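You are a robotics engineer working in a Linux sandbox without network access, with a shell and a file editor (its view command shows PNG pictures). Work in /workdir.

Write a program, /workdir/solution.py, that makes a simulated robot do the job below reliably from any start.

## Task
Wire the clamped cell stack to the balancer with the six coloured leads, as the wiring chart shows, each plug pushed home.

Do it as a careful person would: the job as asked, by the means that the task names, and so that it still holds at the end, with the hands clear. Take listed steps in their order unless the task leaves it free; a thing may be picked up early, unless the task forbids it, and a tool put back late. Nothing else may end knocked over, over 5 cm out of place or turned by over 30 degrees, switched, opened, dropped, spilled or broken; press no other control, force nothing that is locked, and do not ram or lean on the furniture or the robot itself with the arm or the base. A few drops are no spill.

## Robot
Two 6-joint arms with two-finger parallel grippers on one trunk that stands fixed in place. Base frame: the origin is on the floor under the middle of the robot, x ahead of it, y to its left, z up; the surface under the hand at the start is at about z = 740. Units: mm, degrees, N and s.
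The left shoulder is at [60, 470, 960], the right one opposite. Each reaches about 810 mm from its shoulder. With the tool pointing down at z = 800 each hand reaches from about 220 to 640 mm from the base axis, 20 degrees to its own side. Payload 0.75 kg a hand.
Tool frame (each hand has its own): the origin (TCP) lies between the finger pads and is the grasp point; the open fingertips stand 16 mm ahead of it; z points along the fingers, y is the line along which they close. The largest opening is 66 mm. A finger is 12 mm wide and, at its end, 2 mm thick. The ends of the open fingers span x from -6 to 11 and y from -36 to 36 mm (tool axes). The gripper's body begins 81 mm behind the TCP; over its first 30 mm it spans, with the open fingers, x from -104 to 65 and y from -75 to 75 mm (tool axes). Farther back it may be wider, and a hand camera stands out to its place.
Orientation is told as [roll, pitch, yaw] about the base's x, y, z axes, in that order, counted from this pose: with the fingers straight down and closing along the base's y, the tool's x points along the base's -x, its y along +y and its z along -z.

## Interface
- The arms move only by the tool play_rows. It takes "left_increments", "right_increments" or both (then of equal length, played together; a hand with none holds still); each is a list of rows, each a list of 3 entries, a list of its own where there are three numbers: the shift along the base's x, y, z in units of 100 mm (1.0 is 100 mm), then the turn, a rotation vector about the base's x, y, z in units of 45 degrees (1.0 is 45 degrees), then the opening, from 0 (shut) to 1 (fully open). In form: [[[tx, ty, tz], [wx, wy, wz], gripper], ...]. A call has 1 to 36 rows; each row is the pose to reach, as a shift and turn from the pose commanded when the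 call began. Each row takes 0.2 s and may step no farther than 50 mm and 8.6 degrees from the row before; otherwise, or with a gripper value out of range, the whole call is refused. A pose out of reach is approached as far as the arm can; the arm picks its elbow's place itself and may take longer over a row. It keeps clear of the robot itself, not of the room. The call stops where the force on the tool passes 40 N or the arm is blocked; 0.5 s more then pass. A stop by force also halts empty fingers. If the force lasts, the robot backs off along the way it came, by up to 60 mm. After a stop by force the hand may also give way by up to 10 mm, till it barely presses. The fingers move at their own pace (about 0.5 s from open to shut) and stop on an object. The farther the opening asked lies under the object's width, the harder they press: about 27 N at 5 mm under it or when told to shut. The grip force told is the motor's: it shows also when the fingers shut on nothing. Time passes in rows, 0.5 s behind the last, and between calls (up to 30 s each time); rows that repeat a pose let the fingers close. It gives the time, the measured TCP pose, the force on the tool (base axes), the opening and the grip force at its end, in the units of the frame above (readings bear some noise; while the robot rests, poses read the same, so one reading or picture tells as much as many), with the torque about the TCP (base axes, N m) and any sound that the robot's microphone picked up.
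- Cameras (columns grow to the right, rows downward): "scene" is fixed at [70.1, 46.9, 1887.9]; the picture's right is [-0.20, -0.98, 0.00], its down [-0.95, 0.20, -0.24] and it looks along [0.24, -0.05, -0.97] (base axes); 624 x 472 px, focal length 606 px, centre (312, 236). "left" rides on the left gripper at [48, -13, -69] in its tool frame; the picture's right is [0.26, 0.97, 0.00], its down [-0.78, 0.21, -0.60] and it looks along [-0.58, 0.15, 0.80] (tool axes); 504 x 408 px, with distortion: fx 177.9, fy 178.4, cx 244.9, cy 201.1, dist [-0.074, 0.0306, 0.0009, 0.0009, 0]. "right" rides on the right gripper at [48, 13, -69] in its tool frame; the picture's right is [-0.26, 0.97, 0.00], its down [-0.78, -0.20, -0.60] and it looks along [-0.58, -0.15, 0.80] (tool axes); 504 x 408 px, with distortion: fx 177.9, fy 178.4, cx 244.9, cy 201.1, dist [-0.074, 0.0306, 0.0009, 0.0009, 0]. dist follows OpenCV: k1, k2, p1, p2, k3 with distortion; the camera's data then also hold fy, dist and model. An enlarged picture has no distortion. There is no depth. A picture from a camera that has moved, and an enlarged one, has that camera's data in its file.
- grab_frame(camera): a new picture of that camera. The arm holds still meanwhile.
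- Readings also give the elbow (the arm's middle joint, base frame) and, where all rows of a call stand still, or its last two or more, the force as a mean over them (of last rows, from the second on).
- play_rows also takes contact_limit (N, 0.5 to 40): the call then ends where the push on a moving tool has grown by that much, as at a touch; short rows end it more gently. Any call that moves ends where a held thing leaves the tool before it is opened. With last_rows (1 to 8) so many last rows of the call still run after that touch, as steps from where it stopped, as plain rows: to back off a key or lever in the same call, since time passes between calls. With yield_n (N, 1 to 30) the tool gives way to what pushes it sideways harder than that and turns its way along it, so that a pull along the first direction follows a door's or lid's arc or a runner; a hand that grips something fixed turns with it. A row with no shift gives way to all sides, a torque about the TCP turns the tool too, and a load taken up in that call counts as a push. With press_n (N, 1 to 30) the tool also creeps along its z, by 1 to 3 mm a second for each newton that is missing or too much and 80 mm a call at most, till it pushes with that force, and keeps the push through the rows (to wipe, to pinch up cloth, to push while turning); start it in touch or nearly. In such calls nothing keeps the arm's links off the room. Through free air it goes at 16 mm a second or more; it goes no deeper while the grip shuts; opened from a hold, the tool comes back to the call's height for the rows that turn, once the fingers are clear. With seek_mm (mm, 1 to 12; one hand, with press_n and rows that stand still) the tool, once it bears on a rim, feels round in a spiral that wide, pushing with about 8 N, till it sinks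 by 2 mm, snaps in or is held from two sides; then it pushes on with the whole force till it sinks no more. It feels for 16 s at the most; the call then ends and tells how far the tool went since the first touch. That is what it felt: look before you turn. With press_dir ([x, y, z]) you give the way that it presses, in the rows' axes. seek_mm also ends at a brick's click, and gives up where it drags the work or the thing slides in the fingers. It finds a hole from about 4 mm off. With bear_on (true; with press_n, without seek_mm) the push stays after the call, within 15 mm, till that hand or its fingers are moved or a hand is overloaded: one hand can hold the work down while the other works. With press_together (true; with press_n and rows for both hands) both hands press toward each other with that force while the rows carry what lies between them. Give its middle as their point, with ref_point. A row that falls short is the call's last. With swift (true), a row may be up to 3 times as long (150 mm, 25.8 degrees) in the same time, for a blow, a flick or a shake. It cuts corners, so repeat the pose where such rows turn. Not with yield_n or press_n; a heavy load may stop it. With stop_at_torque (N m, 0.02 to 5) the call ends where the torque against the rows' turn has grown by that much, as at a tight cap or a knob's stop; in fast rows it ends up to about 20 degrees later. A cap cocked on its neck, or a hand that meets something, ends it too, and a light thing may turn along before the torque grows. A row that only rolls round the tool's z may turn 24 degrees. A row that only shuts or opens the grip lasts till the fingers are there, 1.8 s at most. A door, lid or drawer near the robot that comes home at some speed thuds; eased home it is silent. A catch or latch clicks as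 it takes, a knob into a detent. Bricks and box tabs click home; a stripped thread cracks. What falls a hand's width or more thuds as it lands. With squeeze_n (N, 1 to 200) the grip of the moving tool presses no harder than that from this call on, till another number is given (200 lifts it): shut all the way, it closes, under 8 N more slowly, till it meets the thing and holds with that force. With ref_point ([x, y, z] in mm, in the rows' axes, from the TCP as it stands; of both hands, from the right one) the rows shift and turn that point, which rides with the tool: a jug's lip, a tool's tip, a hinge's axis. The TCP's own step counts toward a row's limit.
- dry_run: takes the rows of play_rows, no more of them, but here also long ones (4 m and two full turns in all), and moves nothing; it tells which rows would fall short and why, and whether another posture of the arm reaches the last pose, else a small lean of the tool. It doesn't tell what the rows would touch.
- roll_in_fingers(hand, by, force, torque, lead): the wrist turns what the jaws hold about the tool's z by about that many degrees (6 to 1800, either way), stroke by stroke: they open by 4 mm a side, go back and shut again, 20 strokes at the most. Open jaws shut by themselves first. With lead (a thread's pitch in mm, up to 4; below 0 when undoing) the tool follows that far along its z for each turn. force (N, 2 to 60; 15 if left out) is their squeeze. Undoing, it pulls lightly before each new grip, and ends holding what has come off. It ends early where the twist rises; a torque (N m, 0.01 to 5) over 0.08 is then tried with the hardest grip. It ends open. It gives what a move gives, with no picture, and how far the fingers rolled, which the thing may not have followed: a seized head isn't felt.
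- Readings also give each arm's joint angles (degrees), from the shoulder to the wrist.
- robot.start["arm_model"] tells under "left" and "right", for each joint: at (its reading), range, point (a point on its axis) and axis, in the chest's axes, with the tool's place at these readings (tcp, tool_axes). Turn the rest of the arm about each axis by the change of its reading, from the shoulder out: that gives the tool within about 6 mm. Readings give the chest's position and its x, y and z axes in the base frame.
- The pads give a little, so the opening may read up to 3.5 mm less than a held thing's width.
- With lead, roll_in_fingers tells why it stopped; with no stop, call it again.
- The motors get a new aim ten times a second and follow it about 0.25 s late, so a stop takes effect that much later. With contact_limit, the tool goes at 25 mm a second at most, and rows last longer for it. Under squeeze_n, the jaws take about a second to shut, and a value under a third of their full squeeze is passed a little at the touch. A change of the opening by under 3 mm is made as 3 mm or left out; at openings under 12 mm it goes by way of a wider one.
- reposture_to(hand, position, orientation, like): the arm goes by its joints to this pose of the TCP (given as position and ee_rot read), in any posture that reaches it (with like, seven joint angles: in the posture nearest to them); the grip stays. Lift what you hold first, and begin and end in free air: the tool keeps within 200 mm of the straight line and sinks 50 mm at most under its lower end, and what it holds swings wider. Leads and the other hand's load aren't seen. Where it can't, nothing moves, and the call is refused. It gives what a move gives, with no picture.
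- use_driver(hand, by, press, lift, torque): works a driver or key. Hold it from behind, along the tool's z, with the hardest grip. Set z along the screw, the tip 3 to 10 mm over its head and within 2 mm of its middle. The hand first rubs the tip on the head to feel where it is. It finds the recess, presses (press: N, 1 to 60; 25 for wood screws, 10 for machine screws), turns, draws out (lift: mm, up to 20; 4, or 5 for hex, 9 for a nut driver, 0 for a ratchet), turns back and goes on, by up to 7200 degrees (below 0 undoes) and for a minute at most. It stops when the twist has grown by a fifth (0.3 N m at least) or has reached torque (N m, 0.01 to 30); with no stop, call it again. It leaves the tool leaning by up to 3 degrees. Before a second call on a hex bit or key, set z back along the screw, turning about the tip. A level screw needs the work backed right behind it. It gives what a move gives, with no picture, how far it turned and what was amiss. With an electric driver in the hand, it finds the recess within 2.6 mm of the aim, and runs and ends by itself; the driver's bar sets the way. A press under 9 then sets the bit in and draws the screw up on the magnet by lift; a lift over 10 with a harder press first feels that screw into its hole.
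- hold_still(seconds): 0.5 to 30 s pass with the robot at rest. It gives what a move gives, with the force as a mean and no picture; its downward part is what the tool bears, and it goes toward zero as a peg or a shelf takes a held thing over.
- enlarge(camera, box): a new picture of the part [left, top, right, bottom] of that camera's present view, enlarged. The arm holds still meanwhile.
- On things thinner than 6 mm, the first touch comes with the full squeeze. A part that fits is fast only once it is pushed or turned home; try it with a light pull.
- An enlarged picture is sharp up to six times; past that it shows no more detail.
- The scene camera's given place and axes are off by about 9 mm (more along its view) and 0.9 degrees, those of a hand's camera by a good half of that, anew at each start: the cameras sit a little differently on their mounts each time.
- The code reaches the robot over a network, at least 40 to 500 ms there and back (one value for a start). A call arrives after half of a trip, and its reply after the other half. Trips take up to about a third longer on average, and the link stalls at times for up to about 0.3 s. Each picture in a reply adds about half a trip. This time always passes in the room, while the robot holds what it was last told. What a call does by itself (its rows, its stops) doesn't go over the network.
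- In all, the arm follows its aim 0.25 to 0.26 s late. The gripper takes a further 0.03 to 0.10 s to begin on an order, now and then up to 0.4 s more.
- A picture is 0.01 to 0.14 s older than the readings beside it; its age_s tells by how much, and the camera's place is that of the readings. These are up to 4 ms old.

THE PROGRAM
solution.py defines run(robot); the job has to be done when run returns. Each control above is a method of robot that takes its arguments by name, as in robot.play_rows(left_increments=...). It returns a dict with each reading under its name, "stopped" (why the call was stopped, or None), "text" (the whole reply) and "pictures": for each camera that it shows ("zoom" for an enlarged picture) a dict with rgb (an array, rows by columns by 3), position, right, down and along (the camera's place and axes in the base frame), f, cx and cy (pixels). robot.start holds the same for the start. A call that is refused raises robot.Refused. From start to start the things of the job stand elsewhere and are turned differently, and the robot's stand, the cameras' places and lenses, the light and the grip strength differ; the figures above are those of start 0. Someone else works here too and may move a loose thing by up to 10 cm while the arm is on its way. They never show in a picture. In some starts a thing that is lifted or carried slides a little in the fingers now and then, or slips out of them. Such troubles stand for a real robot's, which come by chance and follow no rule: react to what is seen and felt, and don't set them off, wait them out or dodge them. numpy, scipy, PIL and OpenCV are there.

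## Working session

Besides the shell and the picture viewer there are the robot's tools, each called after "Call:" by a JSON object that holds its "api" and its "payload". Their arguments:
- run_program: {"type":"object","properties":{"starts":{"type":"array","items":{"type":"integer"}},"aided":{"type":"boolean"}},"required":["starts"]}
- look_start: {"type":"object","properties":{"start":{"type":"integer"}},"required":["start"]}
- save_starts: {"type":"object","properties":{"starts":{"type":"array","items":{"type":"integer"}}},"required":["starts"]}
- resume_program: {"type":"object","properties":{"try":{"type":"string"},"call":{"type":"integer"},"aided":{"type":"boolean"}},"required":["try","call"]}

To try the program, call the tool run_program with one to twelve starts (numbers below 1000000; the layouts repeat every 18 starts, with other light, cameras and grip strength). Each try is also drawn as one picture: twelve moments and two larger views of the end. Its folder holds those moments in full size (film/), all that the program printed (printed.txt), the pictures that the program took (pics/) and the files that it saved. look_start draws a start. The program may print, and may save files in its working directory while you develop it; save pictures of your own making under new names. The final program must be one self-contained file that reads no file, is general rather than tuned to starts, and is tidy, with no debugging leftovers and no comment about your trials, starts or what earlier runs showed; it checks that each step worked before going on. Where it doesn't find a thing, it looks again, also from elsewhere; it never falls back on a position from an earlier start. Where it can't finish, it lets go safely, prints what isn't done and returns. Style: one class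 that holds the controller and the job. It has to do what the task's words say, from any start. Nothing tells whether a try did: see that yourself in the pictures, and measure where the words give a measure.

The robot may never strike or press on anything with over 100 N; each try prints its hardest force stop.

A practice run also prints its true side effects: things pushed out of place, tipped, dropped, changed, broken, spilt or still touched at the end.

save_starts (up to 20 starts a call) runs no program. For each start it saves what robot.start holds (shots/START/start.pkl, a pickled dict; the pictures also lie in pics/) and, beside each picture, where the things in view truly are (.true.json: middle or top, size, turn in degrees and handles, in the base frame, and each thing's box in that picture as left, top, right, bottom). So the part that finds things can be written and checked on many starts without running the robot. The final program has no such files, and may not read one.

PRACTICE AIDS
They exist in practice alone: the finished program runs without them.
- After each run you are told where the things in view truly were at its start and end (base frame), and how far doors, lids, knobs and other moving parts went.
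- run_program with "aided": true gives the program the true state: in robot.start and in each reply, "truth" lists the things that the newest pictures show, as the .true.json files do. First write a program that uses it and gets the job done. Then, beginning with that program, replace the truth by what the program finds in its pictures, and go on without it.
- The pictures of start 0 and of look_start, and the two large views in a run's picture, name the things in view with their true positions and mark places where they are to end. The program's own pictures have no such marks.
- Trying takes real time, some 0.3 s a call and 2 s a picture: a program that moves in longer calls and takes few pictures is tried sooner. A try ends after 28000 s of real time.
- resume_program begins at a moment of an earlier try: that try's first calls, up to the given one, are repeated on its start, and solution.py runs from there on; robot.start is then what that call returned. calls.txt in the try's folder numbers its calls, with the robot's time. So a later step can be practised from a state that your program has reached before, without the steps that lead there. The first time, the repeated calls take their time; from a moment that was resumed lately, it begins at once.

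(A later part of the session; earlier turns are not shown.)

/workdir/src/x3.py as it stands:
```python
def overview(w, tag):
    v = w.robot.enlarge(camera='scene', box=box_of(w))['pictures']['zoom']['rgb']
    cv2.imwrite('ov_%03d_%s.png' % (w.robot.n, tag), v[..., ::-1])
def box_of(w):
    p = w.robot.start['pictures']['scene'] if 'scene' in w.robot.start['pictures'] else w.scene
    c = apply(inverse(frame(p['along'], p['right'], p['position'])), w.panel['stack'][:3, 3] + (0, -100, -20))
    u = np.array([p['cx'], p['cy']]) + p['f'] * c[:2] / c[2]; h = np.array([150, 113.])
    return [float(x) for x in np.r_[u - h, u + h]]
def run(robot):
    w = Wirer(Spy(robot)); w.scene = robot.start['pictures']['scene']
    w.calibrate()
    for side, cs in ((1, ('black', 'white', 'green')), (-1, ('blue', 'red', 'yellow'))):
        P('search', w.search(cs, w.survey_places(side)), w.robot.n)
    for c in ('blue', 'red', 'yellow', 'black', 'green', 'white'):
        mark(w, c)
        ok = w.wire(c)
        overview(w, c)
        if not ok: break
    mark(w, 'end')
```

```bash
cd /workdir && cat src/e_find.py src/f_take.py
```

```text
    # ---- finding the plugs ----

    def loose_count(self, colour):
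        return 2 - sum(name in self.plugged for name in WIRING[colour])

    def note_plugs(self, view, middle, size):
        """Updates the lying plugs from what a view shows of the table, in a square around middle."""
        boxes = [apply(self.panel[key], list(itertools.product(*zip((*panel.low, -panel.height), (*panel.high, 0)))))
                 for key, panel in PANELS.items()]
        view.free &= ~silhouette(view, boxes, 1)
        for colour in WIRING:
            found = []
            plane = shift((middle[0], middle[1], self.table + PLUG_HALF))
            for guess in spot_plugs(view, colour, plane, size) if self.loose_count(colour) else ():
                fit = fit_plug(view, colour, guess, (4, 3, 5, 1.2, 1.5, 1.5))
                if fit.body > 0.7 and fit.pin > 0.55 and all(apart(fit.pose, plug.pose) > 9 for plug in found):
                    pose = frame(fit.pose[:3, 2] * [1, 1, 0], Z, fit.pose[:3, 3])
                    found.append(SimpleNamespace(colour=colour, pose=pose, litter=self.litter(view, pose)))
            for old in self.lying[colour]:
                around = apply(old.pose, [(0, y, z) for y in (-12, 12) for z in (-20, 0, 35)])
                in_sight = visible(view, project(view, around)).all() and np.abs(around - middle)[:, :2].max() < size
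                if not in_sight and all(apart(old.pose, plug.pose) > 12 for plug in found):
                    found.append(old)
            self.lying[colour] = found[:self.loose_count(colour)]

    def litter(self, view, pose):
        """Places on the table around a plug, 2 mm apart, where something else lies."""
        places = apply(pose, [(2 - PLUG_HALF, y, z) for y in range(-22, 23, 2) for z in range(-40, 50, 2)])
        pixels = project(view, places)
        scale = view.focal / np.linalg.norm(pose[:3, 3] - view.camera[:3, 3])
        own = silhouette(view, [apply(pose, part) for part in PLUG_PARTS], 2 + scale)
        bare = np.where(own | ~view.free, np.float32(1), view.tint['mat'])
        return places[sample(bare, pixels[None])[0] < 0.4]

    def search(self, colours, places):
        """Looks at the table from above, place by place, till all loose plugs of these colours are known."""
        for place, lean in places:
            if all(len(self.lying[colour]) >= self.loose_count(colour) for colour in colours):
                return True
            target = np.array([place[0], place[1], self.table])
            hand = 'left' if target[1] > self.panel['stack'][1, 3] else 'right'
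            self.park(OTHER[hand])
            view = self.look_from_above(hand, target, 320, 1.9, lean)
            if view:
                self.note_plugs(view, target, 260)
        return all(len(self.lying[colour]) >= self.loose_count(colour) for colour in colours)

    def survey_places(self, side):
        """Places to look at on one side of the table, each with the camera's lean: first plainly, then askew."""
        offsets = {1: ((-70, 300), (-100, 110), (70, 330), (90, 130)),
                   -1: ((-70, -470), (-110, -260), (-130, -60), (70, -470), (110, -130))}[side]
        return [(self.panel['stack'][:2, 3] + offset, np.array(lean))
                for lean in ((0, 0, 0), (-0.4, 0.3 * side, 0)) for offset in offsets]

    # ---- taking a plug ----

    def reach_cost(self, hand, poses, opening, loose=()):
        """How awkward these tool poses are for the arm; infinite where it cannot or must not take them."""
        cost = 0
        for pose in poses:
            q = backward(hand, pose)
            margin = joint_margin(q)
            gap = self.clearance(hand, q, opening, loose) if margin > 3 else 0
            if gap < 1.5:
                return np.inf
            cost = max(cost, 40 / margin + 12 / gap)
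        return cost

    def grasp_cost(self, hand, plug, grip, opening):
        """Cost of a grasp on the table, by the arm's posture and by what lies in the fingers' way."""
        pose = plug.pose @ grip
        others = [other.pose for plugs in self.lying.values() for other in plugs if other is not plug]
        cost = self.reach_cost(hand, (pose, pose @ shift(-HOVER * Z)), opening, others)
        for height, weight in ((3, 2.0), (11, 0.4)):
            x, y, z = apply(inverse(pose), plug.litter.reshape(-1, 3) + height * Z).T
            back = np.maximum(17.5 - z, 0)
            cost += weight * np.sum((z < 19) & (np.abs(y) < opening / 2 + 4) & (x > -4 - 0.4 * back) & (x < 9.5 + 0.2 * back))
        return cost + sum(10 + 30 * (np.linalg.norm(turn_between(pose, missed)) < 12)
                          for missed in self.misses if apart(pose, missed) < 20)

    def ways(self, colour):
        """All ways to take a plug from the table, the cheapest first; a grip that cannot insert costs more."""
        ways = []
        for hand in SIDE:
            grips = [(abs(station) / 2 + 44 - lean, grip_pose(lean, station, 4))
                     for lean, station in itertools.product((44, 40), (0, 3, -4))]
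            grips = [(cost + self.insertion(hand, socket_of(colour, hand), inverse(grip))[0], grip) for cost, grip in grips]
            grips += [(45 + abs(station) / 2, grip_pose(lean, station - 3 * facing, 4.5, facing))
                      for lean, station, facing in itertools.product((0, -25, 25, 40), (0, -8, 8), (1, -1))]
            ways += [SimpleNamespace(hand=hand, cost=cost + 24 / (opening - 16), grip=grip, opening=opening)
                     for (cost, grip), opening in itertools.product(grips, (28, 22, 19))]
        return sorted(ways, key=lambda way: way.cost)

    def plan(self, plugs, ways, limit=np.inf):
        """The cheapest of these ways for one of these plugs, or None."""
        best = None
        for way, plug in itertools.product(ways, plugs):
            if way.cost >= limit:
                break
            cost = way.cost + self.grasp_cost(way.hand, plug, way.grip, way.opening)
            if cost < limit:
                best, limit = SimpleNamespace(**{**vars(way), 'cost': cost, 'plug': plug}), cost
        return best

    def aim(self, plan, ways):
        """Hovers over the planned plug and plans anew from close by; None if that plan no longer holds."""
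        hand, colour = plan.hand, plan.plug.colour
        self.park(OTHER[hand])
        for _ in range(3):
            hover, known = plan.plug.pose @ plan.grip @ shift(-HOVER * Z), plan.plug
            self.opening[hand] = plan.opening
            self.travel(hand, backward(hand, hover))
            self.settle(hand, hover, 4, 1)
            self.note_plugs(self.look(hand, apply(known.pose, 4 * Z), 2), known.pose[:3, 3], 130)
            self.lying[colour] = [plug for plug in self.lying[colour] if plug is not known]
            near = [plug for plug in self.lying[colour] if apart(plug.pose, known.pose) < 12]
            plan = self.plan(near[:1], [way for way in ways if way.hand == hand])
            if plan is None:
                break
            wanted = plan.plug.pose @ plan.grip @ shift(-HOVER * Z)
            if apart(hover, wanted) < 22 and np.linalg.norm(turn_between(hover, wanted)) < 15:
                return plan
        self.misses.append(hover @ shift(HOVER * Z))
        return None

    def close_on(self, hand, pose):
        """Goes from hovering to a grasp pose and shuts the fingers; tells whether they met a plug's body."""
        self.settle(hand, pose @ shift(-(HOVER - 12) * Z), 2, 1)
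        if self.approach(hand, 14 * Z, apply(pose, 14 * Z), pose[:3, 2], (24, 12, 5, 0), 1.0):
            opening = self.opening[hand]
            self.set_opening(hand, 0)
            if abs(self.reading[hand + '_opening'] - BODY_WIDTH) < 1.6:
                return True
            self.set_opening(hand, opening)
        self.step(hand, -HOVER * pose[:3, 2], speed=15)
        return False

    def grasp(self, hand, colour, plug, grip):
        """Takes hold of a plug that is in that pose; tells whether the hand has it."""
        if self.close_on(hand, plug @ grip):
            self.held[hand] = SimpleNamespace(colour=colour, pose=inverse(grip))
            self.held[hand].pose[[0, 2], 3] = (inverse(self.tool(hand)) @ plug)[[0, 2], 3]
        return self.holds(hand)

    def pick(self, plan):
        """Takes the plug from the table and lifts it; tells whether the hand has it."""
        hand, plug = plan.hand, plan.plug
        self.opening[hand] = plan.opening
        self.misses.append(plug.pose @ plan.grip)
        if not self.grasp(hand, plug.colour, plug.pose, plan.grip):
            return False
        self.lying[plug.colour] = []
        self.step(hand, 70 * Z, speed=12)
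        self.check_hold(hand)
        return self.holds(hand)

    def holds(self, hand):
        """Whether the fingers still have a plug between them."""
        if self.reading[hand + '_opening'] < BODY_WIDTH / 2:
            self.held[hand] = None
        return self.held[hand] is not None

    def check_hold(self, hand, view=None):
        """Sees how the plug sits in the fingers now; tells whether that could be made out."""
        load = self.held[hand]
        if self.holds(hand):
            view = view or self.look(hand, apply(self.tool(hand) @ load.pose, 12 * Z), 3)
            for reach in (0.4, 1, 2.5):
                fit = fit_plug(view, load.colour, view.tool @ load.pose, (1.2, 6, 1, 4, 0.7, 4), reach)
                if fit.body > 0.5 and fit.pin > 0.55 and fit.match > 0.45:
                    load.pose = inverse(view.tool) @ fit.pose
                    return True
        return False

    def let_go(self, hand, opening):
        """Opens the fingers and draws them back."""
        self.held[hand] = None
        self.set_opening(hand, opening)
        self.step(hand, -HOVER * self.tool(hand)[:3, 2], speed=12)

    # ---- taking the plug that hangs from the other hand ----

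    def hoist_postures(self, hand, end):
        """Ways to hold a lead up so that its far plug hangs at that point, as (cost, joint angles), the best first."""
        load, here, options = self.held[hand], self.joints(hand), []
        outward = bearing(end - shoulder(hand))
        for yaw, pitch, roll in itertools.product(range(-45, 46, 15), (-0.9, -0.5, -0.2, 0.1), range(-120, 121, 20)):
            pose = frame(heading(outward + yaw) + pitch * Z, -Z, (0, 0, 0)) @ spin(2, roll)
            plug = pose @ load.pose
            if -0.8 < plug[2, 2] < 0.3:
                cable = hanging_cable(plug)
                q = backward(hand, shift(end - cable[-1]) @ pose)
                if joint_margin(q) > 4 and cable_gap(hand, pose, cable) > 10:
                    options.append((60 / joint_margin(q) + 3 * abs(plug[2, 2]) + np.abs(q - here).max() / 40, q))
        return sorted(options, key=lambda option: option[0])

    def hoist_path(self, hand, postures, through=()):
        """Path to the best of these postures on which the hanging cable keeps off the hand."""
        paths = []
        for cost, q in postures[:12]:
            path = self.path_through(hand, [*through, q])
            poses = [forward(hand, q) for q in path[3::2]]
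            gaps = [cable_gap(hand, pose, hanging_cable(pose @ self.held[hand].pose)) for pose in poses]
            paths.append((cost - min(gaps + [0]), path))
        return min(paths, key=lambda option: option[0])[1]

    def level_posture(self, hand, point):
        """Cost and joint angles that hold the plug at a point, its cable rising clear of the hand."""
        options = [(np.inf, None)]
        for rise, yaw in itertools.product((90, 70, 50, 30, 10), range(-60, 61, 15)):
            ahead, c, s = heading(bearing(point - shoulder(hand)) + yaw), np.cos(np.radians(rise)), np.sin(np.radians(rise))
            pose = frame(-c * ahead - s * Z, c * Z - s * ahead, point) @ inverse(self.held[hand].pose)
            cost = self.reach_cost(hand, [pose], 45)
            if cost < np.inf:
                cost += (90 - rise) / 20 + abs(yaw) / 30 + np.abs(backward(hand, pose) - self.joints(hand)).max() / 60
                options.append((cost, backward(hand, pose)))
        return min(options, key=lambda option: option[0])

    def catch_pose(self, hand, plug):
        """Cost and pose, with x toward the hand, of a hanging plug as that hand had best take it."""
        options, tail = [(np.inf, None)], apply(plug, PLUG_TAIL * Z)
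        for yaw in range(-75, 76, 15):
            pose = frame(plug[:3, 2], heading(bearing(shoulder(hand) - plug[:3, 3]) + yaw), plug[:3, 3])
            grasp = pose @ AIR_GRIP
            cost = self.reach_cost(hand, [grasp @ shift(-d * Z) for d in (-5, HOVER + 20)], 45)
            if cost < np.inf:
                cost += max(2 - cable_gap(hand, grasp, [tail, tail + 400 * Z]), 0) / 2 + abs(yaw) / 40
                cost += 6 * abs((pose[:3, 0] @ plug[:3, 0]) * (pose[:3, 0] @ plug[:3, 1]))
                options.append((cost + np.linalg.norm(turn_between(self.tool(hand), grasp)) / 15, pose))
        return min(options, key=lambda option: option[0])

    def meeting_point(self, holder):
        """Where a lead's end can hang for the other hand to take, with the holder's postures for it."""
        options = []
        for side, height in itertools.product(range(-50, 151, 50), (170, 200)):
            end = np.array([self.panel['stack'][0, 3] - 95, side * SIDE[holder], self.table + height])
            postures = self.hoist_postures(holder, end)
            if postures:
                options.append((postures[0][0] + self.catch_pose(OTHER[holder], frame(-Z, X, end))[0] - height / 30, end, postures))
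        return min(options, key=lambda option: option[0])[1:]

    def hoist(self, hand, over):
        """Lifts the held lead clear of the table, over that point; tells whether the hand still has it."""
        for height in (200, 170, 130, 80):
            postures = self.hoist_postures(hand, np.r_[over[:2], self.table + height])
            if postures:
                self.follow({hand: self.hoist_path(hand, postures, [self.raised(hand, self.joints(hand), self.table + 220)])}, 25)
                break
        return self.holds(hand)

    def offer(self, hand):
        """Holds the hanging lead where the other hand can take its end."""
        self.follow({hand: self.hoist_path(hand, self.meeting_point(hand)[1])}, 20)
        self.wait(4)

    def catch(self, hand):
        """Takes the plug that hangs from the other hand; tells whether this hand has it."""
        holder = OTHER[hand]
        colour = self.held[holder].colour
        plug = frame(-Z, X, hanging_cable(self.tool(holder) @ self.held[holder].pose)[-1])
        distance, zoom = HOVER + 45, 1.8
        for _ in range(7):
            goal = self.catch_pose(hand, plug)[1]
            if goal is None or not self.holds(holder):
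                return False
            hover = goal @ AIR_GRIP @ shift(-distance * Z)
            if distance == HOVER and apart(hover, self.tool(hand)) < 14 and np.linalg.norm(turn_between(hover, self.tool(hand))) < 8:
                if self.grasp(hand, colour, goal, AIR_GRIP):
                    if self.check_hold(hand) and self.well_held(hand):
                        return True
                    self.let_go(hand, 45)
                self.wait(3)
            else:
                self.opening[hand] = 45
                self.travel(hand, backward(hand, hover))
            seen = find_loose_plug(self.look(hand, plug[:3, 3], zoom), colour, plug[:3, 3], 110)
            if seen is None:
                distance, zoom = HOVER + 45, 1.4
                self.wait(2)
            else:
                plug, distance, zoom = seen, HOVER, 2.4
        return False
```

```bash
cd /workdir && cat src/g_insert.py src/h_job.py dev.py x3.py lib.py mk2.sh tmp/ed.py
```

```text
    # ---- inserting ----

    def insertion(self, hand, socket, held, avoid=()):
        """Cost and pose of the best way to stand a plug, held like that, in a socket."""
        foot, best = self.socket(socket), (np.inf, None)
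        for azimuth in range(0, 360, 15):
            home = frame(-Z, heading(azimuth), foot + PLUG_FACE * Z)
            tool = home @ inverse(held)
            cost = self.reach_cost(hand, (tool, shift(60 * Z) @ tool), BODY_WIDTH + 8)
            if cost < best[0]:
                eye = apply(tool, self.mount[hand][:3, 3]) + 28 * Z
                tops = [self.socket(name) + height * Z for name in self.plugged for height in (10, 25, 40)]
                hidden = bool(tops) and segment_distance(np.array(tops), eye, foot).min() < 17
                cost += 12 * hidden + abs(backward(hand, tool)[3]) / 15
                cost += sum(20 * (other[:3, 0] @ home[:3, 0] > 0.9) for other in avoid)
                if cost < best[0]:
                    best = cost, home
        return best

    def well_held(self, hand):
        """Whether the plug sits in the fingers so that they can push it home."""
        load = self.held[hand]
        grip = inverse(load.pose)
        corner = apply(grip, (-2, 0, 17.5))
        return (grip[2, 0] > 0 and grip[2, 2] > 0.6 and corner[0] < -2.5 and -11 < corner[2] < 5
                and self.insertion(hand, socket_of(load.colour, hand), load.pose)[1] is not None)

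    def sight_socket(self, hand, socket):
        """Looks at the held plug and the socket together; gives the socket's mouth, or None if either is unclear."""
        key, point = SOCKETS[socket]
        panel = self.panel[key]
        view = self.look(hand, (self.socket(socket) + apply(self.tool(hand) @ self.held[hand].pose, 10 * Z)) / 2, 3)
        if not self.check_hold(hand, view):
            return None
        for reach in (4, 1.5):
            middle = fit_disc(view, panel, point, reach)
            if middle is None:
                return None
            panel = panel @ shift(middle - point)
        return locate_disc(view, apply(panel, point))

    def tip(self, hand):
        return apply(self.tool(hand) @ self.held[hand].pose, PLUG_TIP * Z)

    def lower(self, hand, mouth, heights):
        return self.approach(hand, apply(self.held[hand].pose, PLUG_TIP * Z), mouth, -Z, heights, 0.6)

    def thread(self, hand, socket, home):
        """Sets the held plug's pin into the socket's mouth; tells whether it went in."""
        load = self.held[hand]
        self.travel(hand, backward(hand, shift(62 * Z) @ home @ inverse(load.pose)), 30)
        self.settle(hand, shift(42 * Z) @ home @ inverse(load.pose), 1, 1)
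        mouth = self.sight_socket(hand, socket)
        if mouth is None:
            return False
        self.settle(hand, frame(-Z, home[:3, 0], mouth + (PLUG_TIP + 16) * Z) @ inverse(load.pose), 1, 1)
        self.lower(hand, mouth, (11, 7, 4.5))
        closer = self.sight_socket(hand, socket)
        if not self.holds(hand):
            return False
        mouth = mouth if closer is None else closer
        self.lower(hand, mouth, (2.5, 1.2))
        self.step(hand, -7 * Z, speed=2.5)
        self.press(hand, 12, 8)
        return self.holds(hand) and mouth[2] - self.tip(hand)[2] > 2.5

    def press(self, hand, force, rows, direction=-1):
        """Pushes straight down (or pulls up), giving way sideways."""
        self.play({hand: [STILL] * rows}, press_n=force, press_dir=[0, 0, direction], yield_n=1)

    def press_home(self, hand):
        """Pushes the threaded plug down firmly; tells whether it snapped in."""
        for force in (28, 30, 30):
            if not self.snapped:
                self.press(hand, force, 15)
            self.press(hand, 1, 8)
            if self.snapped:
                return True
        return False
    # ---- the job ----

    def refind(self, colour, last):
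        """Looks for the loose plugs of a lead: where one was last, then all over the table."""
        side = 1 if last[1] > self.panel['stack'][1, 3] else -1
        return self.search([colour], [(last, np.zeros(3))] + self.survey_places(side) + self.survey_places(-side))

    def fetch(self, colour):
        """Takes the lead up by one of its plugs; gives the hand that has it, or None."""
        ways, last = self.ways(colour), self.panel['stack'][:3, 3]
        for _ in range(8):
            if not self.lying[colour]:
                self.refind(colour, last)
            plan = self.plan(self.lying[colour], ways)
            if plan is None:
                return None
            last = plan.plug.pose[:3, 3]
            plan = self.aim(plan, ways)
            if plan and self.pick(plan):
                if self.hoist(plan.hand, apply(plan.plug.pose, -100 * Z)):
                    return plan.hand
        return None

    def stand_by(self):
        """Brings both held plugs high up on their own sides, so that the cable hangs clear of the panels."""
        goals = {hand: self.level_posture(hand, self.panel['stack'][:3, 3] + (-60, 175 * SIDE[hand] - 105, 210))[1]
                 for hand in SIDE}
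        self.follow({hand: self.path_through(hand, [q]) for hand, q in goals.items()}, 20)

    def change_over(self, hand):
        """The other hand takes over holding the lead up, while this one lowers its plug and lets it hang."""
        other = OTHER[hand]
        self.stand_by()
        if self.holds(hand) and self.holds(other):
            end, postures = self.meeting_point(other)
            low = self.level_posture(hand, end + 20 * Z + 40 * unit((shoulder(hand) - end) * [1, 1, 0]))[1]
            self.follow({other: self.hoist_path(other, postures), hand: self.path_through(hand, [low])}, 20)
            self.let_go(hand, 45)
            self.wait(3)

    def connect(self, hand):
        """Brings the held plug home in its socket and lets it go; tells whether that was done."""
        socket, tried = socket_of(self.held[hand].colour, hand), []
        for _ in range(4):
            if not (self.holds(hand) and self.well_held(hand)):
                return False
            home = self.insertion(hand, socket, self.held[hand].pose, tried[1:])[1]
            tried.append(home)
            self.snapped = False
            if self.thread(hand, socket, home) and self.press_home(hand):
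                self.plugged[socket] = self.tool(hand) @ self.held[hand].pose
                self.let_go(hand, 24)
                self.park(hand)
                return True
            self.step(hand, 40 * Z)
        return False

    def wire(self, colour):
        """Plugs in both ends of a lead."""
        holder = self.fetch(colour)
        if holder is None:
            return False
        self.offer(holder)
        if not self.catch(OTHER[holder]):
            return False
        if not (self.check_hold(holder) and self.well_held(holder)):
            self.change_over(holder)
            if not self.catch(holder):
                return False
        self.stand_by()
        return all(self.check_hold(hand) and self.connect(hand) for hand in SIDE)
import pickle, sys, glob
src = ''.join(open(f).read() for f in sorted(glob.glob('/workdir/src/[a-h]_*.py')))
exec(src)
np.set_printoptions(precision=2, suppress=True, linewidth=220)
def views(run):
    out = []
    with open('/workdir/runs/%s/views.pkl' % run, 'rb') as f:
        while True:
            try: d = pickle.load(f)
            except EOFError: break
            v = SimpleNamespace(**d); v.rgb = v.image; v.image = np.float32(v.image)
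            v.free = np.unpackbits(v.free)[:v.image.shape[0] * v.image.shape[1]].reshape(v.image.shape[:2]) > 0
            out.append(v)
    return out
def wirer(v):
    w = Wirer.__new__(Wirer); vars(w).update(pickle.loads(v.state)); return w
def sheet(ims, cols, path='/workdir/tmp/a.png', scale=1.0):
    ims = [np.uint8(np.clip(i, 0, 255)) for i in ims]; ims = [np.dstack([i] * 3) if i.ndim == 2 else i for i in ims]
    if scale != 1: ims = [cv2.resize(i, None, fx=scale, fy=scale, interpolation=cv2.INTER_AREA) for i in ims]
    h = max(i.shape[0] for i in ims); w = max(i.shape[1] for i in ims)
    S = np.zeros((h * ((len(ims) + cols - 1) // cols), w * cols, 3), np.uint8)
    for k, i in enumerate(ims): S[k // cols * h:k // cols * h + i.shape[0], k % cols * w:k % cols * w + i.shape[1]] = i
    cv2.imwrite(path, S[..., ::-1])
def label(im, t):
    im = np.ascontiguousarray(np.uint8(np.clip(im, 0, 255))); cv2.putText(im, str(t), (4, 16), 0, .55, (255, 0, 255), 2); return im
def outline(v):
    im = v.rgb.copy(); e = v.free ^ ndimage.binary_erosion(v.free, border_value=1); im[e] = (255, 0, 255); return im
def greys(V, w):
    G = {}
    for h in SIDE:
        R = []
        for v in V:
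            if v.hand == h and 'calibrate' in v.tag and np.linalg.norm(v.target - w.panel['stack'][:3, 3]) < 40:
                w.place_camera(v); gx, gy = np.mgrid[-40:40:4, -60:60:4]; px = project(v, apply(w.panel['stack'], np.stack([gx, gy, 0 * gx], -1)))
                R.append(np.median(sample(v.image, px)[visible(v, px)], 0))
        G[h] = np.median(R, 0)
    return G
def draw(im, v, pose, col=(255, 0, 255)):
    pts = plug_outline(v, pose)[0]
    for p in project(v, apply(pose, pts)): cv2.circle(im, tuple(np.int32(np.round(p * 8))), 6, col, -1, cv2.LINE_AA, 3)

def calls(run):
    out = {}
    with open('/workdir/runs/%s/calls.pkl' % run, 'rb') as f:
        while True:
            try: n, k, kw, r = pickle.load(f)
            except EOFError: break
            out[n] = (k, kw, r)
    return out
def prep(v):
    w = wirer(v); tint_maps(v, w.grey[v.hand]); return w
#!/bin/bash
cd /workdir/src; cat [a-h]_*.py dev.py "$@" > ../solution.py; python3 -m py_compile ../solution.py
def sub(path, old, new, count=1):
    path='/workdir/src/'+path; s=open(path).read(); assert old in s, (path, old); open(path,'w').write(s.replace(old,new,count))
def between(path, a, b, new):
    path='/workdir/src/'+path; s=open(path).read(); i=s.index(a); j=s.index(b,i) if b else len(s); open(path,'w').write(s[:i]+new+s[j:])cat: dev.py: No such file or directory
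cat: x3.py: No such file or directory
```

```bash
cd /workdir && cat src/a_head.py src/d_base.py
```

```text
"""Wires the cell stack to the balancer with the six coloured leads.

The arms are first calibrated against the two socket panels. Each plug is then found with a hand
camera, taken by its body, set over its socket by sight, pushed home and checked. Plugs that the
inserting arm cannot take are passed over by the other hand or first laid down in a better place.
Lengths are in mm and angles in degrees; poses are 4 x 4 matrices in the base frame.
"""
import itertools
from types import SimpleNamespace

import cv2
import numpy as np
from scipy import ndimage
from scipy.optimize import least_squares
from scipy.spatial.transform import Rotation

X, Y, Z = np.eye(3)
SIDE = {'left': 1.0, 'right': -1.0}
OTHER = {'left': 'right', 'right': 'left'}

# The wiring chart: lead colour -> (socket on the stack, socket on the balancer).
WIRING = {'black': ('B0', '1'), 'yellow': ('B1', '2'), 'green': ('B2', '3'),
          'blue': ('B3', '4'), 'red': ('B4', '5'), 'white': ('T', '6')}

# Socket panels: names row by row from the far left, pitch along x and y, height, outline.
PANELS = {'stack': SimpleNamespace(names=('B1', 'T', 'B3', 'B0', 'B2', 'B4'), pitch=(60, 50), height=122,
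                                   low=(-61, -80), high=(57, 80)),
          'balancer': SimpleNamespace(names=('1', '2', '3', '4', '5', '6'), pitch=(50, 45), height=45,
                                      low=(-57, -73), high=(108, 73))}
SOCKETS = {name: (key, np.array([(0.5 - i // 3) * panel.pitch[0], (1 - i % 3) * panel.pitch[1], 0.0]))
           for key, panel in PANELS.items() for i, name in enumerate(panel.names)}
DISC_RADIUS = 10.6
TABLE_HEIGHT = 740.0

# Plug frame: origin in the middle of the body, z along the pin.
PLUG_HALF, PLUG_BEVEL, PLUG_FACE, PLUG_TIP, PLUG_TAIL = 6.5, 2.93, 16.0, 32.0, -28.0
BODY_WIDTH = 12.0
HANG_LENGTH, CABLE_BEND = 486.0, 28.0

# Tints as (log red/green, log blue/green) against the stack's grey top, with the range of their strength.
TINTS = {'neutral': ((0.02, -0.025), 0, 1.5), 'mat': ((-0.2, 0.135), 0.85, 1.3), 'brass': ((0.07, -0.32), 0.65, 1.5),
         'green': ((-0.6, -0.44), 0.55, 2), 'blue': ((-0.33, 0.5), 0.72, 2), 'red': ((0.8, 0.02), 0.5, 2),
         'yellow': ((0.15, -0.95), 0.75, 2)}

JOINT_RANGE = np.array([[-175, 175], [-104, 70], [20, 178], [-175, 175], [12, 126], [-175, 175]], float)
FULL_OPENING = 66.0
WRIST_LENGTH = 199.7
HOVER = 60.0
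STILL = (np.zeros(3), np.zeros(3))

# The hand as spheres (x, y, z, radius) in the tool frame; a finger's y counts from its pad.
FINGER = np.array([[x, y, z, r] for xs, y, z, r in (
    ((-1, 6.5), 1, 16, 1.5), ((-3.5, 7.5), 3.5, 8, 2.5), ((-6, 8), 6, -3, 4.5), ((-9, 8), 10.5, -17, 7.5),
    ((-13, 9), 14.5, -33, 10), ((-18, 17), 17, -49, 11.5), ((-10, 10), 17, -66, 13)) for x in xs])
PALM = np.array([[x, y, -85, 16] for x in (-8, 7) for y in range(-63, 64, 21)]
                + [[x, y, z, 9] for x, z in ((-107, -115), (-102, -102), (-69, -117), (-74, -130)) for y in (-15, 15)]
                + [[-88, 0, -116, 20], [-50, 0, -122, 16], [-10, 0, -115, 34], [0, 0, -150, 36], [0, 0, -190, 38],
                   [55, -16, -81, 14], [32, -8, -86, 8]])


def socket_of(colour, hand):
    """The left hand serves the stack and the right hand the balancer."""
    return WIRING[colour][hand == 'right']


def unit(v):
    return np.asarray(v, float) / np.linalg.norm(v)


def rigid(rotation=np.eye(3), origin=(0, 0, 0)):
    pose = np.eye(4)
    pose[:3, :3], pose[:3, 3] = rotation, origin
    return pose


def shift(v):
    return rigid(origin=v)


def spin(axis, angle):
    """Turn about the x (0), y (1) or z (2) axis."""
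    c, s = np.cos(np.radians(angle)), np.sin(np.radians(angle))
    i, j = (axis + 1) % 3, (axis + 2) % 3
    pose = np.eye(4)
    pose[i, i], pose[i, j], pose[j, i], pose[j, j] = c, -s, s, c
    return pose


def nudge(v):
    """Pose from a rotation vector and a shift."""
    return rigid(cv2.Rodrigues(np.radians(np.array(v[:3], float)))[0], v[3:6])


def turn_between(a, b):
    """Rotation vector, in base axes, that takes pose a to pose b."""
    return Rotation.from_matrix(b[:3, :3] @ a[:3, :3].T).as_rotvec(degrees=True)


def apart(a, b):
    return np.linalg.norm(a[:3, 3] - b[:3, 3])


def inverse(pose):
    return rigid(pose[:3, :3].T, -pose[:3, :3].T @ pose[:3, 3])


def apply(pose, points):
    return np.asarray(points, float) @ pose[:3, :3].T + pose[:3, 3]


def frame(z, x, origin):
    """Pose with its z along z and its x as near to x as can be."""
    z = unit(z)
    y = unit(np.cross(z, x))
    return rigid(np.c_[np.cross(y, z), y, z], origin)


def heading(angle):
    return np.array([np.cos(np.radians(angle)), np.sin(np.radians(angle)), 0.0])


def bearing(v):
    return np.degrees(np.arctan2(v[1], v[0]))


def shoulder(hand):
    return np.array([60.0, 470.0 * SIDE[hand], 960.0])


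def arm_chain(hand, q):
    """Elbow, wrist and tool pose at these joint angles."""
    s = SIDE[hand]
    upper = shift(shoulder(hand)) @ spin(2, -s * q[0]) @ spin(1, q[1])
    elbow = upper @ shift((60, 0, 300)) @ spin(1, q[2])
    wrist = elbow @ shift((0, 0, 300)) @ spin(2, -s * q[3]) @ spin(1, q[4]) @ spin(2, -s * q[5])
    return elbow[:3, 3], wrist[:3, 3], wrist @ shift(WRIST_LENGTH * Z)


def forward(hand, q):
    return arm_chain(hand, q)[2]


def backward(hand, pose):
    """Joint angles for a tool pose, or None where it is out of reach."""
    s = SIDE[hand]
    w = apply(pose, -WRIST_LENGTH * Z) - shoulder(hand)
    upper, skew = np.hypot(60, 300), np.arctan2(60, 300)
    c = (w @ w - upper ** 2 - 300 ** 2) / (2 * upper * 300)
    if abs(c) > 1:
        return None
    bend = np.arccos(c)
    lift = np.arctan2(np.hypot(w[0], w[1]), w[2]) - np.arctan2(300 * np.sin(bend), upper + 300 * np.cos(bend))
    m = inverse(spin(2, bearing(w)) @ spin(1, np.degrees(lift + bend))) @ pose
    return np.degrees([-s * np.arctan2(w[1], w[0]), lift - skew, bend + skew, -s * np.arctan2(m[1, 2], m[0, 2]),
                       np.arccos(np.clip(m[2, 2], -1, 1)), -s * np.arctan2(m[2, 1], -m[2, 0])])


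def joint_margin(q):
    return -np.inf if q is None else np.minimum(q - JOINT_RANGE[:, 0], JOINT_RANGE[:, 1] - q).min()


def hand_spheres(hand, opening):
    finger = FINGER + [0, opening / 2, 0, 0]
    return np.vstack([finger, finger * [1, -1, 1, 1], PALM * [1, SIDE[hand], 1, 1]])


def arm_spheres(hand, q, opening):
    """Centres and radii of the spheres that cover hand and forearm."""
    elbow, wrist, pose = arm_chain(hand, q)
    spheres = hand_spheres(hand, opening)
    forearm = wrist + np.linspace(0.13, 1, 7)[:, None] * (elbow - wrist)
    return np.vstack([apply(pose, spheres[:, :3]), forearm]), np.r_[spheres[:, 3], np.full(7, 40.0)]


def spheres_distance(a, b):
    return (np.linalg.norm(a[0][:, None] - b[0], axis=-1) - a[1][:, None] - b[1]).min()


def box_distance(points, low, high):
    d = np.maximum(np.subtract(low, points), np.subtract(points, high))
    return np.linalg.norm(np.maximum(d, 0), axis=-1) + np.minimum(d.max(-1), 0)


def segment_distance(points, a, b):
    along = np.clip((points - a) @ (b - a) / max((b - a) @ (b - a), 1e-9), 0, 1)
    return np.linalg.norm(points - a - along[..., None] * (b - a), axis=-1)


def camera_mount(hand):
    s = SIDE[hand]
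    return frame((-0.5769, 0.1532 * s, 0.8023), (0.2565 * s, 0.9665, 0), (47.9, -12.8 * s, -69.1))


def grip_pose(lean, station, sink, facing=1):
    """Tool pose in the frame of a plug whose x is up.

    The fingers point down and lean toward the pin (facing 1) or the cable (-1); their lowest corner is at that
    station along the plug and sink below its axis.
    """
    c, s = np.cos(np.radians(lean)), np.sin(np.radians(lean))
    pose = frame(s * facing * Z - c * X, s * X + c * facing * Z, station * Z - sink * X)
    return pose @ shift((2 if lean >= 0 else -7.5, 0, -17.5))


def hanging_cable(plug):
    """Points along a lead that hangs from a plug in that pose; the last is the middle of its far plug."""
    tail = -plug[:3, 2]
    outward = tail * [1, 1, 0] / max(np.hypot(*tail[:2]), 1e-6)
    first = np.arccos(np.clip(-tail[2], -0.999, 1)) / 2
    lengths = np.r_[np.arange(10, 130, 15), HANG_LENGTH]
    angles = 2 * np.arctan(np.tan(first / 2) * np.exp(-lengths / CABLE_BEND))
    out, up = 2 * CABLE_BEND * (np.sin(first) - np.sin(angles)), 2 * CABLE_BEND * (np.cos(angles) - np.cos(first)) - lengths
    return apply(plug, PLUG_TAIL * Z) + out[:, None] * outward + up[:, None] * Z


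def cable_gap(hand, tool, cable):
    """Least gap between a cable, given as a chain of points, and the body of the hand."""
    spheres = PALM * [1, SIDE[hand], 1, 1]
    centres = apply(tool, spheres[:, :3])
    return min((segment_distance(centres, a, b) - spheres[:, 3]).min() for a, b in zip(cable, cable[1:]))


AIR_GRIP = grip_pose(42, -1, 8)


class Wirer:
    """Drives the two arms and does the wiring job."""

    def __init__(self, robot):
        self.robot = robot
        self.reading = robot.start
        self.lens = {hand: robot.start['pictures'][hand] for hand in SIDE}
        self.opening = {hand: FULL_OPENING for hand in SIDE}
        self.offsets = {hand: np.zeros(6) for hand in SIDE}
        self.mount = {hand: camera_mount(hand) for hand in SIDE}
        self.grey = {}
        self.panel = {}
        self.table = TABLE_HEIGHT
        self.lying = {colour: [] for colour in WIRING}
        self.plugged = {}
        self.misses = []
        self.snapped = False
        self.held = {hand: None for hand in SIDE}

    # ---- state ----

    def read_joints(self, hand, pose=None):
        """Joint angles as the motors tell them, for the tool pose that they report."""
        told = np.delete(np.array(self.reading[hand + '_joint angles'], float), 2)
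        if pose is None:
            turn = Rotation.from_euler('xyz', self.reading[hand + '_ee_rot'], degrees=True).as_matrix()
            pose = rigid(turn @ np.diag([-1.0, 1, -1]), self.reading[hand + '_position'])
        q = backward(hand, pose)
        return q if q is not None and np.abs(q - told).max() < 3 else told

    def joints(self, hand):
        return self.read_joints(hand) + self.offsets[hand]

    def tool(self, hand):
        return forward(hand, self.joints(hand))

    def force(self, hand):
        return np.array(self.reading[hand + '_force'], float)

    def socket(self, name):
        panel, point = SOCKETS[name]
        return apply(self.panel[panel], point)

    def clearance(self, hand, q, opening, loose=(), load=None):
        """Least gap between the arm and the room; the fingertips may come down to the table."""
        centres, radii = arm_spheres(hand, q, opening)
        if load:
            centres = np.vstack([centres, apply(forward(hand, q) @ load.pose, [PLUG_TAIL * Z, PLUG_TIP * Z])])
            radii = np.r_[radii, 8, 8]
        gaps = [centres[:, 2] - self.table + 12 * (radii < 8), box_distance(centres, (-300, -700, 0), (165, 700, 845))]
        for key, pose in self.panel.items():
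            panel = PANELS[key]
            gaps.append(box_distance(apply(inverse(pose), centres), (*panel.low, -200), (*panel.high, 0))
                        + 4 * (radii < 8))
        if 'stack' in self.panel:
            local = apply(inverse(self.panel['stack']), centres)
            gaps += [box_distance(local, (215, -340, -200), (600, 250, 230)), 300 - local[:, 0],
                     box_distance(local, (-60, 530, -200), (600, 900, 0))]
        for name in self.plugged:
            foot = self.socket(name)
            gaps.append(np.minimum(segment_distance(centres, foot, foot + 26 * Z) - 8,
                                   segment_distance(centres, foot, foot + 46 * Z) - 3))
        for plug in loose:
            gaps.append(segment_distance(centres, *apply(plug, [-12 * Z, 12 * Z])) - PLUG_HALF + 6 * (radii < 5))
        return (np.min(gaps, axis=0) - radii).min()

    # ---- motion ----

    def play(self, moves, **options):
        """Plays rows of (shift in mm, turn in degrees) for one hand or both; tells whether they ran to their end."""
        for hand, rows in moves.items():
            grip = float(np.clip(self.opening[hand] / FULL_OPENING, 0, 1))
            options[hand + '_increments'] = [[[float(v) / 100 for v in step], [float(v) / 45 for v in turn], grip]
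                                             for step, turn in rows]
        self.reading = self.robot.play_rows(**options)
        self.snapped |= 'snap' in self.reading['text']
        return not self.reading['stopped']

    def follow(self, paths, speed):
        """Moves each of these hands through a dense list of joint angles that begins where its arm is."""
        progress = {}
        for hand, path in paths.items():
            poses = [forward(hand, q - self.offsets[hand]) for q in path]
            costs = [max(apart(a, b) / speed, np.linalg.norm(turn_between(a, b)) / 7, np.abs(r - q).max() / 9, 1e-6)
                     for a, b, q, r in zip(poses, poses[1:], path, path[1:])]
            progress[hand] = np.r_[0, np.cumsum(costs)]
        count, poses = int(np.ceil(max(marks[-1] for marks in progress.values()))), {}
        for hand, path in paths.items():
            marks = np.linspace(0, progress[hand][-1], count + 1)
            poses[hand] = [forward(hand, q - self.offsets[hand]) for q in
                           np.array([np.interp(marks, progress[hand], column) for column in np.transpose(path)]).T]
        for first in range(0, count, 24):
            if not self.play({hand: [(pose[:3, 3] - way[first][:3, 3], turn_between(way[first], pose))
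                                     for pose in way[first + 1:first + 25]] for hand, way in poses.items()}):
                return False
        return True

    def stretch(self, hand, a, b):
        """Joint angles from a to b: the wrist turns evenly while the fingers keep to a straight line."""
        start, end = forward(hand, a)[:3, 3], forward(hand, b)[:3, 3]
        count = int(max(np.linalg.norm(end - start) / 15, np.abs(b - a).max() / 6)) + 1
        path = []
        for share in np.linspace(0, 1, count + 1)[1:]:
            q = a + share * (b - a)
            pose = forward(hand, q)
            miss = start + share * (end - start) - pose[:3, 3]
            slopes = np.array([forward(hand, q + step)[:3, 3] - pose[:3, 3] for step in np.eye(6)[:3]]).T
            q[:3] += np.linalg.solve(slopes.T @ slopes + 0.3 * np.eye(3), slopes.T @ miss)
            path.append(q)
        return path

    def path_through(self, hand, keys):
        path = [self.joints(hand)]
        for q in keys:
            path += self.stretch(hand, path[-1], q)
        return path

    def raised(self, hand, q, height):
        """Joint angles with the fingers at least that high, the wrist as it is."""
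        goal = forward(hand, q)[:3, 3]
        goal[2] = max(goal[2], height)
        fit = least_squares(lambda v: np.r_[forward(hand, np.r_[v, q[3:]])[:3, 3] - goal, 0.05 * (v - q[:3])],
                            np.clip(q[:3], JOINT_RANGE[:3, 0] + 6, JOINT_RANGE[:3, 1] - 6),
                            bounds=(JOINT_RANGE[:3, 0] + 5, JOINT_RANGE[:3, 1] - 5))
        return np.r_[fit.x, q[3:]]

    def path_clearance(self, hand, path):
        """Least gap along a path, where it is tighter than at its ends."""
        opening = max(self.reading[hand + '_opening'], self.opening[hand])
        other = arm_spheres(OTHER[hand], self.joints(OTHER[hand]), self.reading[OTHER[hand] + '_opening'])
        gaps = np.array([min(self.clearance(hand, q, opening, load=self.held[hand]),
                             spheres_distance(arm_spheres(hand, q, opening), other)) for q in path])
        steps = np.arange(len(path))
        allowed = np.minimum(np.minimum(gaps[0] - 2 + 3 * steps, gaps[-1] - 2 + 3 * steps[::-1]), 25)
        return min((gaps - allowed).min(), min(joint_margin(q) for q in path[1:]) + 6)

    def travel(self, hand, goal, speed=40):
        """Goes to these joint angles, over the top of whatever is in the way."""
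        here, best = self.joints(hand), None
        for height in (0, 80, 140, 200, 260, 320):
            path = self.path_through(hand, [self.raised(hand, q, self.table + height) for q in (here, goal) if height]
                                     + [goal])
            gap = self.path_clearance(hand, path)
            if best is None or gap > best[0]:
                best = gap, path
            if gap >= 0:
                break
        return self.follow({hand: best[1]}, speed)

    def step(self, hand, by, turn=(0, 0, 0), speed=10, **options):
        """A short straight move of the commanded pose."""
        count = int(max(np.linalg.norm(by) / speed, np.linalg.norm(turn) / 4)) + 1
        return self.play({hand: [(np.multiply(by, k / count), np.multiply(turn, k / count))
                                 for k in range(1, count + 1)]}, **options)

    def settle(self, hand, goal, tolerance=2.0, tries=2):
        """Takes out what the soft joints left of the way to a pose."""
        for _ in range(tries):
            pose = self.tool(hand)
            miss, turn = goal[:3, 3] - pose[:3, 3], turn_between(pose, goal)
            if np.linalg.norm(miss) < tolerance and np.linalg.norm(turn) < tolerance / 2:
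                return
            self.step(hand, miss, turn)

    def approach(self, hand, point, goal, axis, stages, tolerance):
        """Brings a point of the hand along an axis to each of these distances from the goal.

        The arm only advances and the wrist corrects sideways, so that the big joints never reverse in their play.
        """
        for count, distance in enumerate(list(stages) + [stages[-1]] * 6):
            pose = self.tool(hand)
            error = goal - apply(pose, point)
            ahead = error @ axis - distance
            miss = error - (error @ axis) * axis
            if count >= len(stages) and np.linalg.norm(miss) < tolerance and ahead < 1:
                return True
            wrist = apply(pose, -WRIST_LENGTH * Z)
            lever = apply(pose, point) - wrist
            slide = miss - axis * (miss @ lever) / (axis @ lever)
            turn = np.cross(lever, slide) / (lever @ lever)
            advance = axis * max(ahead - slide @ axis, 0) if ahead > 0.7 else 0
            if not self.step(hand, advance + np.cross(turn, pose[:3, 3] - wrist), np.degrees(turn), speed=8):
                return False
        return True

    def wait(self, seconds):
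        self.reading = self.robot.hold_still(seconds=seconds)

    def set_opening(self, hand, opening):
        self.opening[hand] = opening
        self.play({hand: [STILL] * 2})

    def park(self, hand):
        pose = frame(-Z, -X, (290, 440 * SIDE[hand], self.table + 290))
        if np.linalg.norm(self.tool(hand)[:3, 3] - pose[:3, 3]) > 40:
            self.travel(hand, backward(hand, pose))

    # ---- looking ----

    def look(self, hand, target, zoom):
        """An enlarged picture around a point, with the camera's calibrated pose."""
        lens = self.lens[hand]
        size = np.array(lens['rgb'].shape[1::-1])
        p = apply(inverse(self.tool(hand) @ self.mount[hand]), target)
        ray = p[:2] / max(p[2], 1)
        bend = 1 + np.polyval([lens['dist'][1], lens['dist'][0], 0], ray @ ray) if 'dist' in lens else 1
        half = size / 2 / zoom
        middle = np.clip(ray * bend * lens['f'] + [lens['cx'], lens['cy']], half, size - half)
        box = [float(v) for v in np.r_[middle - half, middle + half]]
        picture = self.robot.enlarge(camera=hand, box=box)['pictures']['zoom']
        told = frame(picture['along'], picture['right'], picture['position'])
        q = self.read_joints(hand, told @ inverse(camera_mount(hand)))
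        view = SimpleNamespace(hand=hand, q=q, image=np.float32(picture['rgb']), focal=picture['f'],
                               centre=np.array([picture['cx'], picture['cy']]) - 0.5)
        view.free = finger_mask(view, self.mount[hand], self.reading[hand + '_opening'])
        self.place_camera(view)
        if hand in self.grey:
            tint_maps(view, self.grey[hand])
        return view

    def place_camera(self, view):
        view.tool = forward(view.hand, view.q + self.offsets[view.hand])
        view.camera = view.tool @ self.mount[view.hand]
        view.to_camera = inverse(view.camera)

    def viewpoint(self, hand, target, direction, distance, roll, sight=(-0.16, 0, 1)):
        """Tool pose whose camera sees the target from that direction, along the tool's line of sight."""
        camera = frame(-np.asarray(direction), heading(180 + roll), target + distance * unit(direction))
        return camera @ inverse(frame(sight, X, self.mount[hand][:3, 3]))

    def look_from_above(self, hand, target, distance, zoom, lean=np.zeros(3)):
        """Brings the camera over a point, as nearly from above as the arm allows, and looks; None if it cannot."""
        inward = unit((shoulder(hand) - target) * [1, 1, 0])
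        here, options = self.joints(hand), []
        for tilt, roll in itertools.product((0, 0.2, 0.4, 0.7, 1.0), (0, -30, 30, -60, 60, -90, 90)):
            q = backward(hand, self.viewpoint(hand, target, Z + lean + tilt * inward, distance, roll))
            if joint_margin(q) > 8 and self.clearance(hand, q, 0) > 25:
                options.append((100 * tilt + abs(roll) / 3 + np.abs(q - here).max() / 10, q))
        if not options:
            return None
        self.opening[hand] = 0
        self.travel(hand, min(options, key=lambda option: option[0])[1])
        return self.look(hand, target, zoom)

    # ---- calibration ----

    def find_panels(self):
        """First sight of the stack and the balancer; gives the views that showed them."""
        views = []
        for key, middle in (('balancer', (440, -190)), ('stack', (440, 10))):
            for dx, dy, lean in ((0, 0, 0), (0, -70, 0), (0, 70, 0), (0, 0, -0.3), (60, -100, -0.3), (-60, 100, 0.2)):
                guess = shift((middle[0] + dx, middle[1] + dy, self.table + PANELS[key].height))
                view = self.look_from_above('right', guess[:3, 3], 350, 1.8, lean * X)
                found = view and find_panel(view, key, guess, 130)
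                if found and len(found[1]) >= 5:
                    self.panel[key] = shift((*found[0][:2, 3], guess[2, 3]))
                    views.append(view)
                    break
            else:
                raise RuntimeError('the %s was not found' % key)
        return views

    def calibration_poses(self, hand, target, count, random):
        """Varied arm postures that show the target, in a short order."""
        poses = []
        while len(poses) < count:
            pose = self.viewpoint(hand, target, Z + np.r_[random.uniform(-0.9, 0.9, 2), 0], random.uniform(170, 320),
                                  random.uniform(-90, 90) - 30 * SIDE[hand], (-0.2, random.uniform(-0.5, 0.5), 1))
            q = backward(hand, pose)
            if joint_margin(q) > 10 and self.clearance(hand, q, 0) > 55:
                poses.append(q)
        order = [self.joints(hand)]
        while poses:
            order.append(poses.pop(int(np.argmin([np.abs(q - order[-1]).max() for q in poses]))))
        return order[1:]

    def adjust(self, sightings):
        """Fits joint offsets, camera mounts and panel poses to all the discs seen."""
        spread = np.r_[np.tile([1, 0.5, 0.5, 2.5, 2, 4, 0.35, 0.35, 0.35, 4, 4, 8], 2), np.tile([100, 100, 5, 5], 2)]
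        anchors = [np.r_[self.panel[key][:2, 3], TABLE_HEIGHT + PANELS[key].height] for key in PANELS]

        def install(v):
            for hand, part in zip(SIDE, v[:24].reshape(2, 12)):
                self.offsets[hand], self.mount[hand] = part[:6], camera_mount(hand) @ nudge(part[6:])
            for key, anchor, part in zip(PANELS, anchors, v[24:].reshape(2, 4)):
                self.panel[key] = shift(anchor + part[:3]) @ spin(2, part[3])

        def residual(v):
            install(v)
            errors = [v / spread]
            for view, key, points, pixels, weights in sightings:
                self.place_camera(view)
                errors.append(weights @ (project(view, apply(self.panel[key], points)) - pixels).ravel())
            return np.concatenate(errors)

        install(least_squares(residual, np.zeros(32), x_scale=spread, loss='soft_l1', f_scale=3, max_nfev=12).x)
        self.table = np.mean([self.panel[key][2, 3] - PANELS[key].height for key in PANELS])

    def sight_panels(self, view, span):
        """What a view tells of the panels, weighted by the unsteadiness of the arm's readings."""
        self.place_camera(view)
        sightings = []
        for key, pose in self.panel.items():
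            found = visible(view, project(view, pose[:3, 3])) and find_panel(view, key, pose, span)
            if not found or (span > 20 and len(found[1]) < 5):
                continue
            seen = apply(view.to_camera @ found[0], found[1])
            jitter = np.array([(project(view, apply(view.camera @ nudge(step), seen))
                                - project(view, apply(view.camera, seen))).ravel()
                               for step in np.diag([0.07] * 3 + [0.3] * 3)]).T
            weights = np.linalg.inv(np.linalg.cholesky(jitter @ jitter.T + 0.01 * np.eye(len(jitter))))
            sightings.append((view, key, found[1], found[2], weights))
        return sightings

    def calibrate(self):
        """Learns where the hands and their cameras truly are, from views of the socket panels."""
        self.park('left')
        views, random = self.find_panels(), np.random.default_rng(0)
        sightings = [s for view in views for s in self.sight_panels(view, 30)]
        for hand, targets in (('right', ('balancer', 'stack')), ('left', ('stack', 'stack'))):
            self.opening[hand], good = 0, 0
            for target in targets * 3:
                for q in self.calibration_poses(hand, self.panel[target][:3, 3], 7, random):
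                    self.travel(hand, q)
                    views.append(self.look(hand, self.panel[target][:3, 3], 2.2))
                    new = self.sight_panels(views[-1], 60 if good < 4 else 20)
                    sightings += new
                    good += bool(new)
                    if new and good in (1, 2, 4, 7):
                        self.adjust(sightings)
                if good >= 11:
                    break
            if good < 7:
                raise RuntimeError('the %s camera could not be calibrated' % hand)
            self.park(hand)
        self.adjust(sightings)
        sightings = [s for view in views for s in self.sight_panels(view, 10)]
        self.adjust(sightings)
        top = apply(self.panel['stack'], [[(x, y, 0) for x in range(-40, 40, 4)] for y in range(-60, 60, 4)])
        for hand in SIDE:
            self.grey[hand] = np.median([np.median(sample(view.image, project(view, top)), (0, 1))
                                         for view, key, *_ in sightings if (view.hand, key) == (hand, 'stack')], 0)
```

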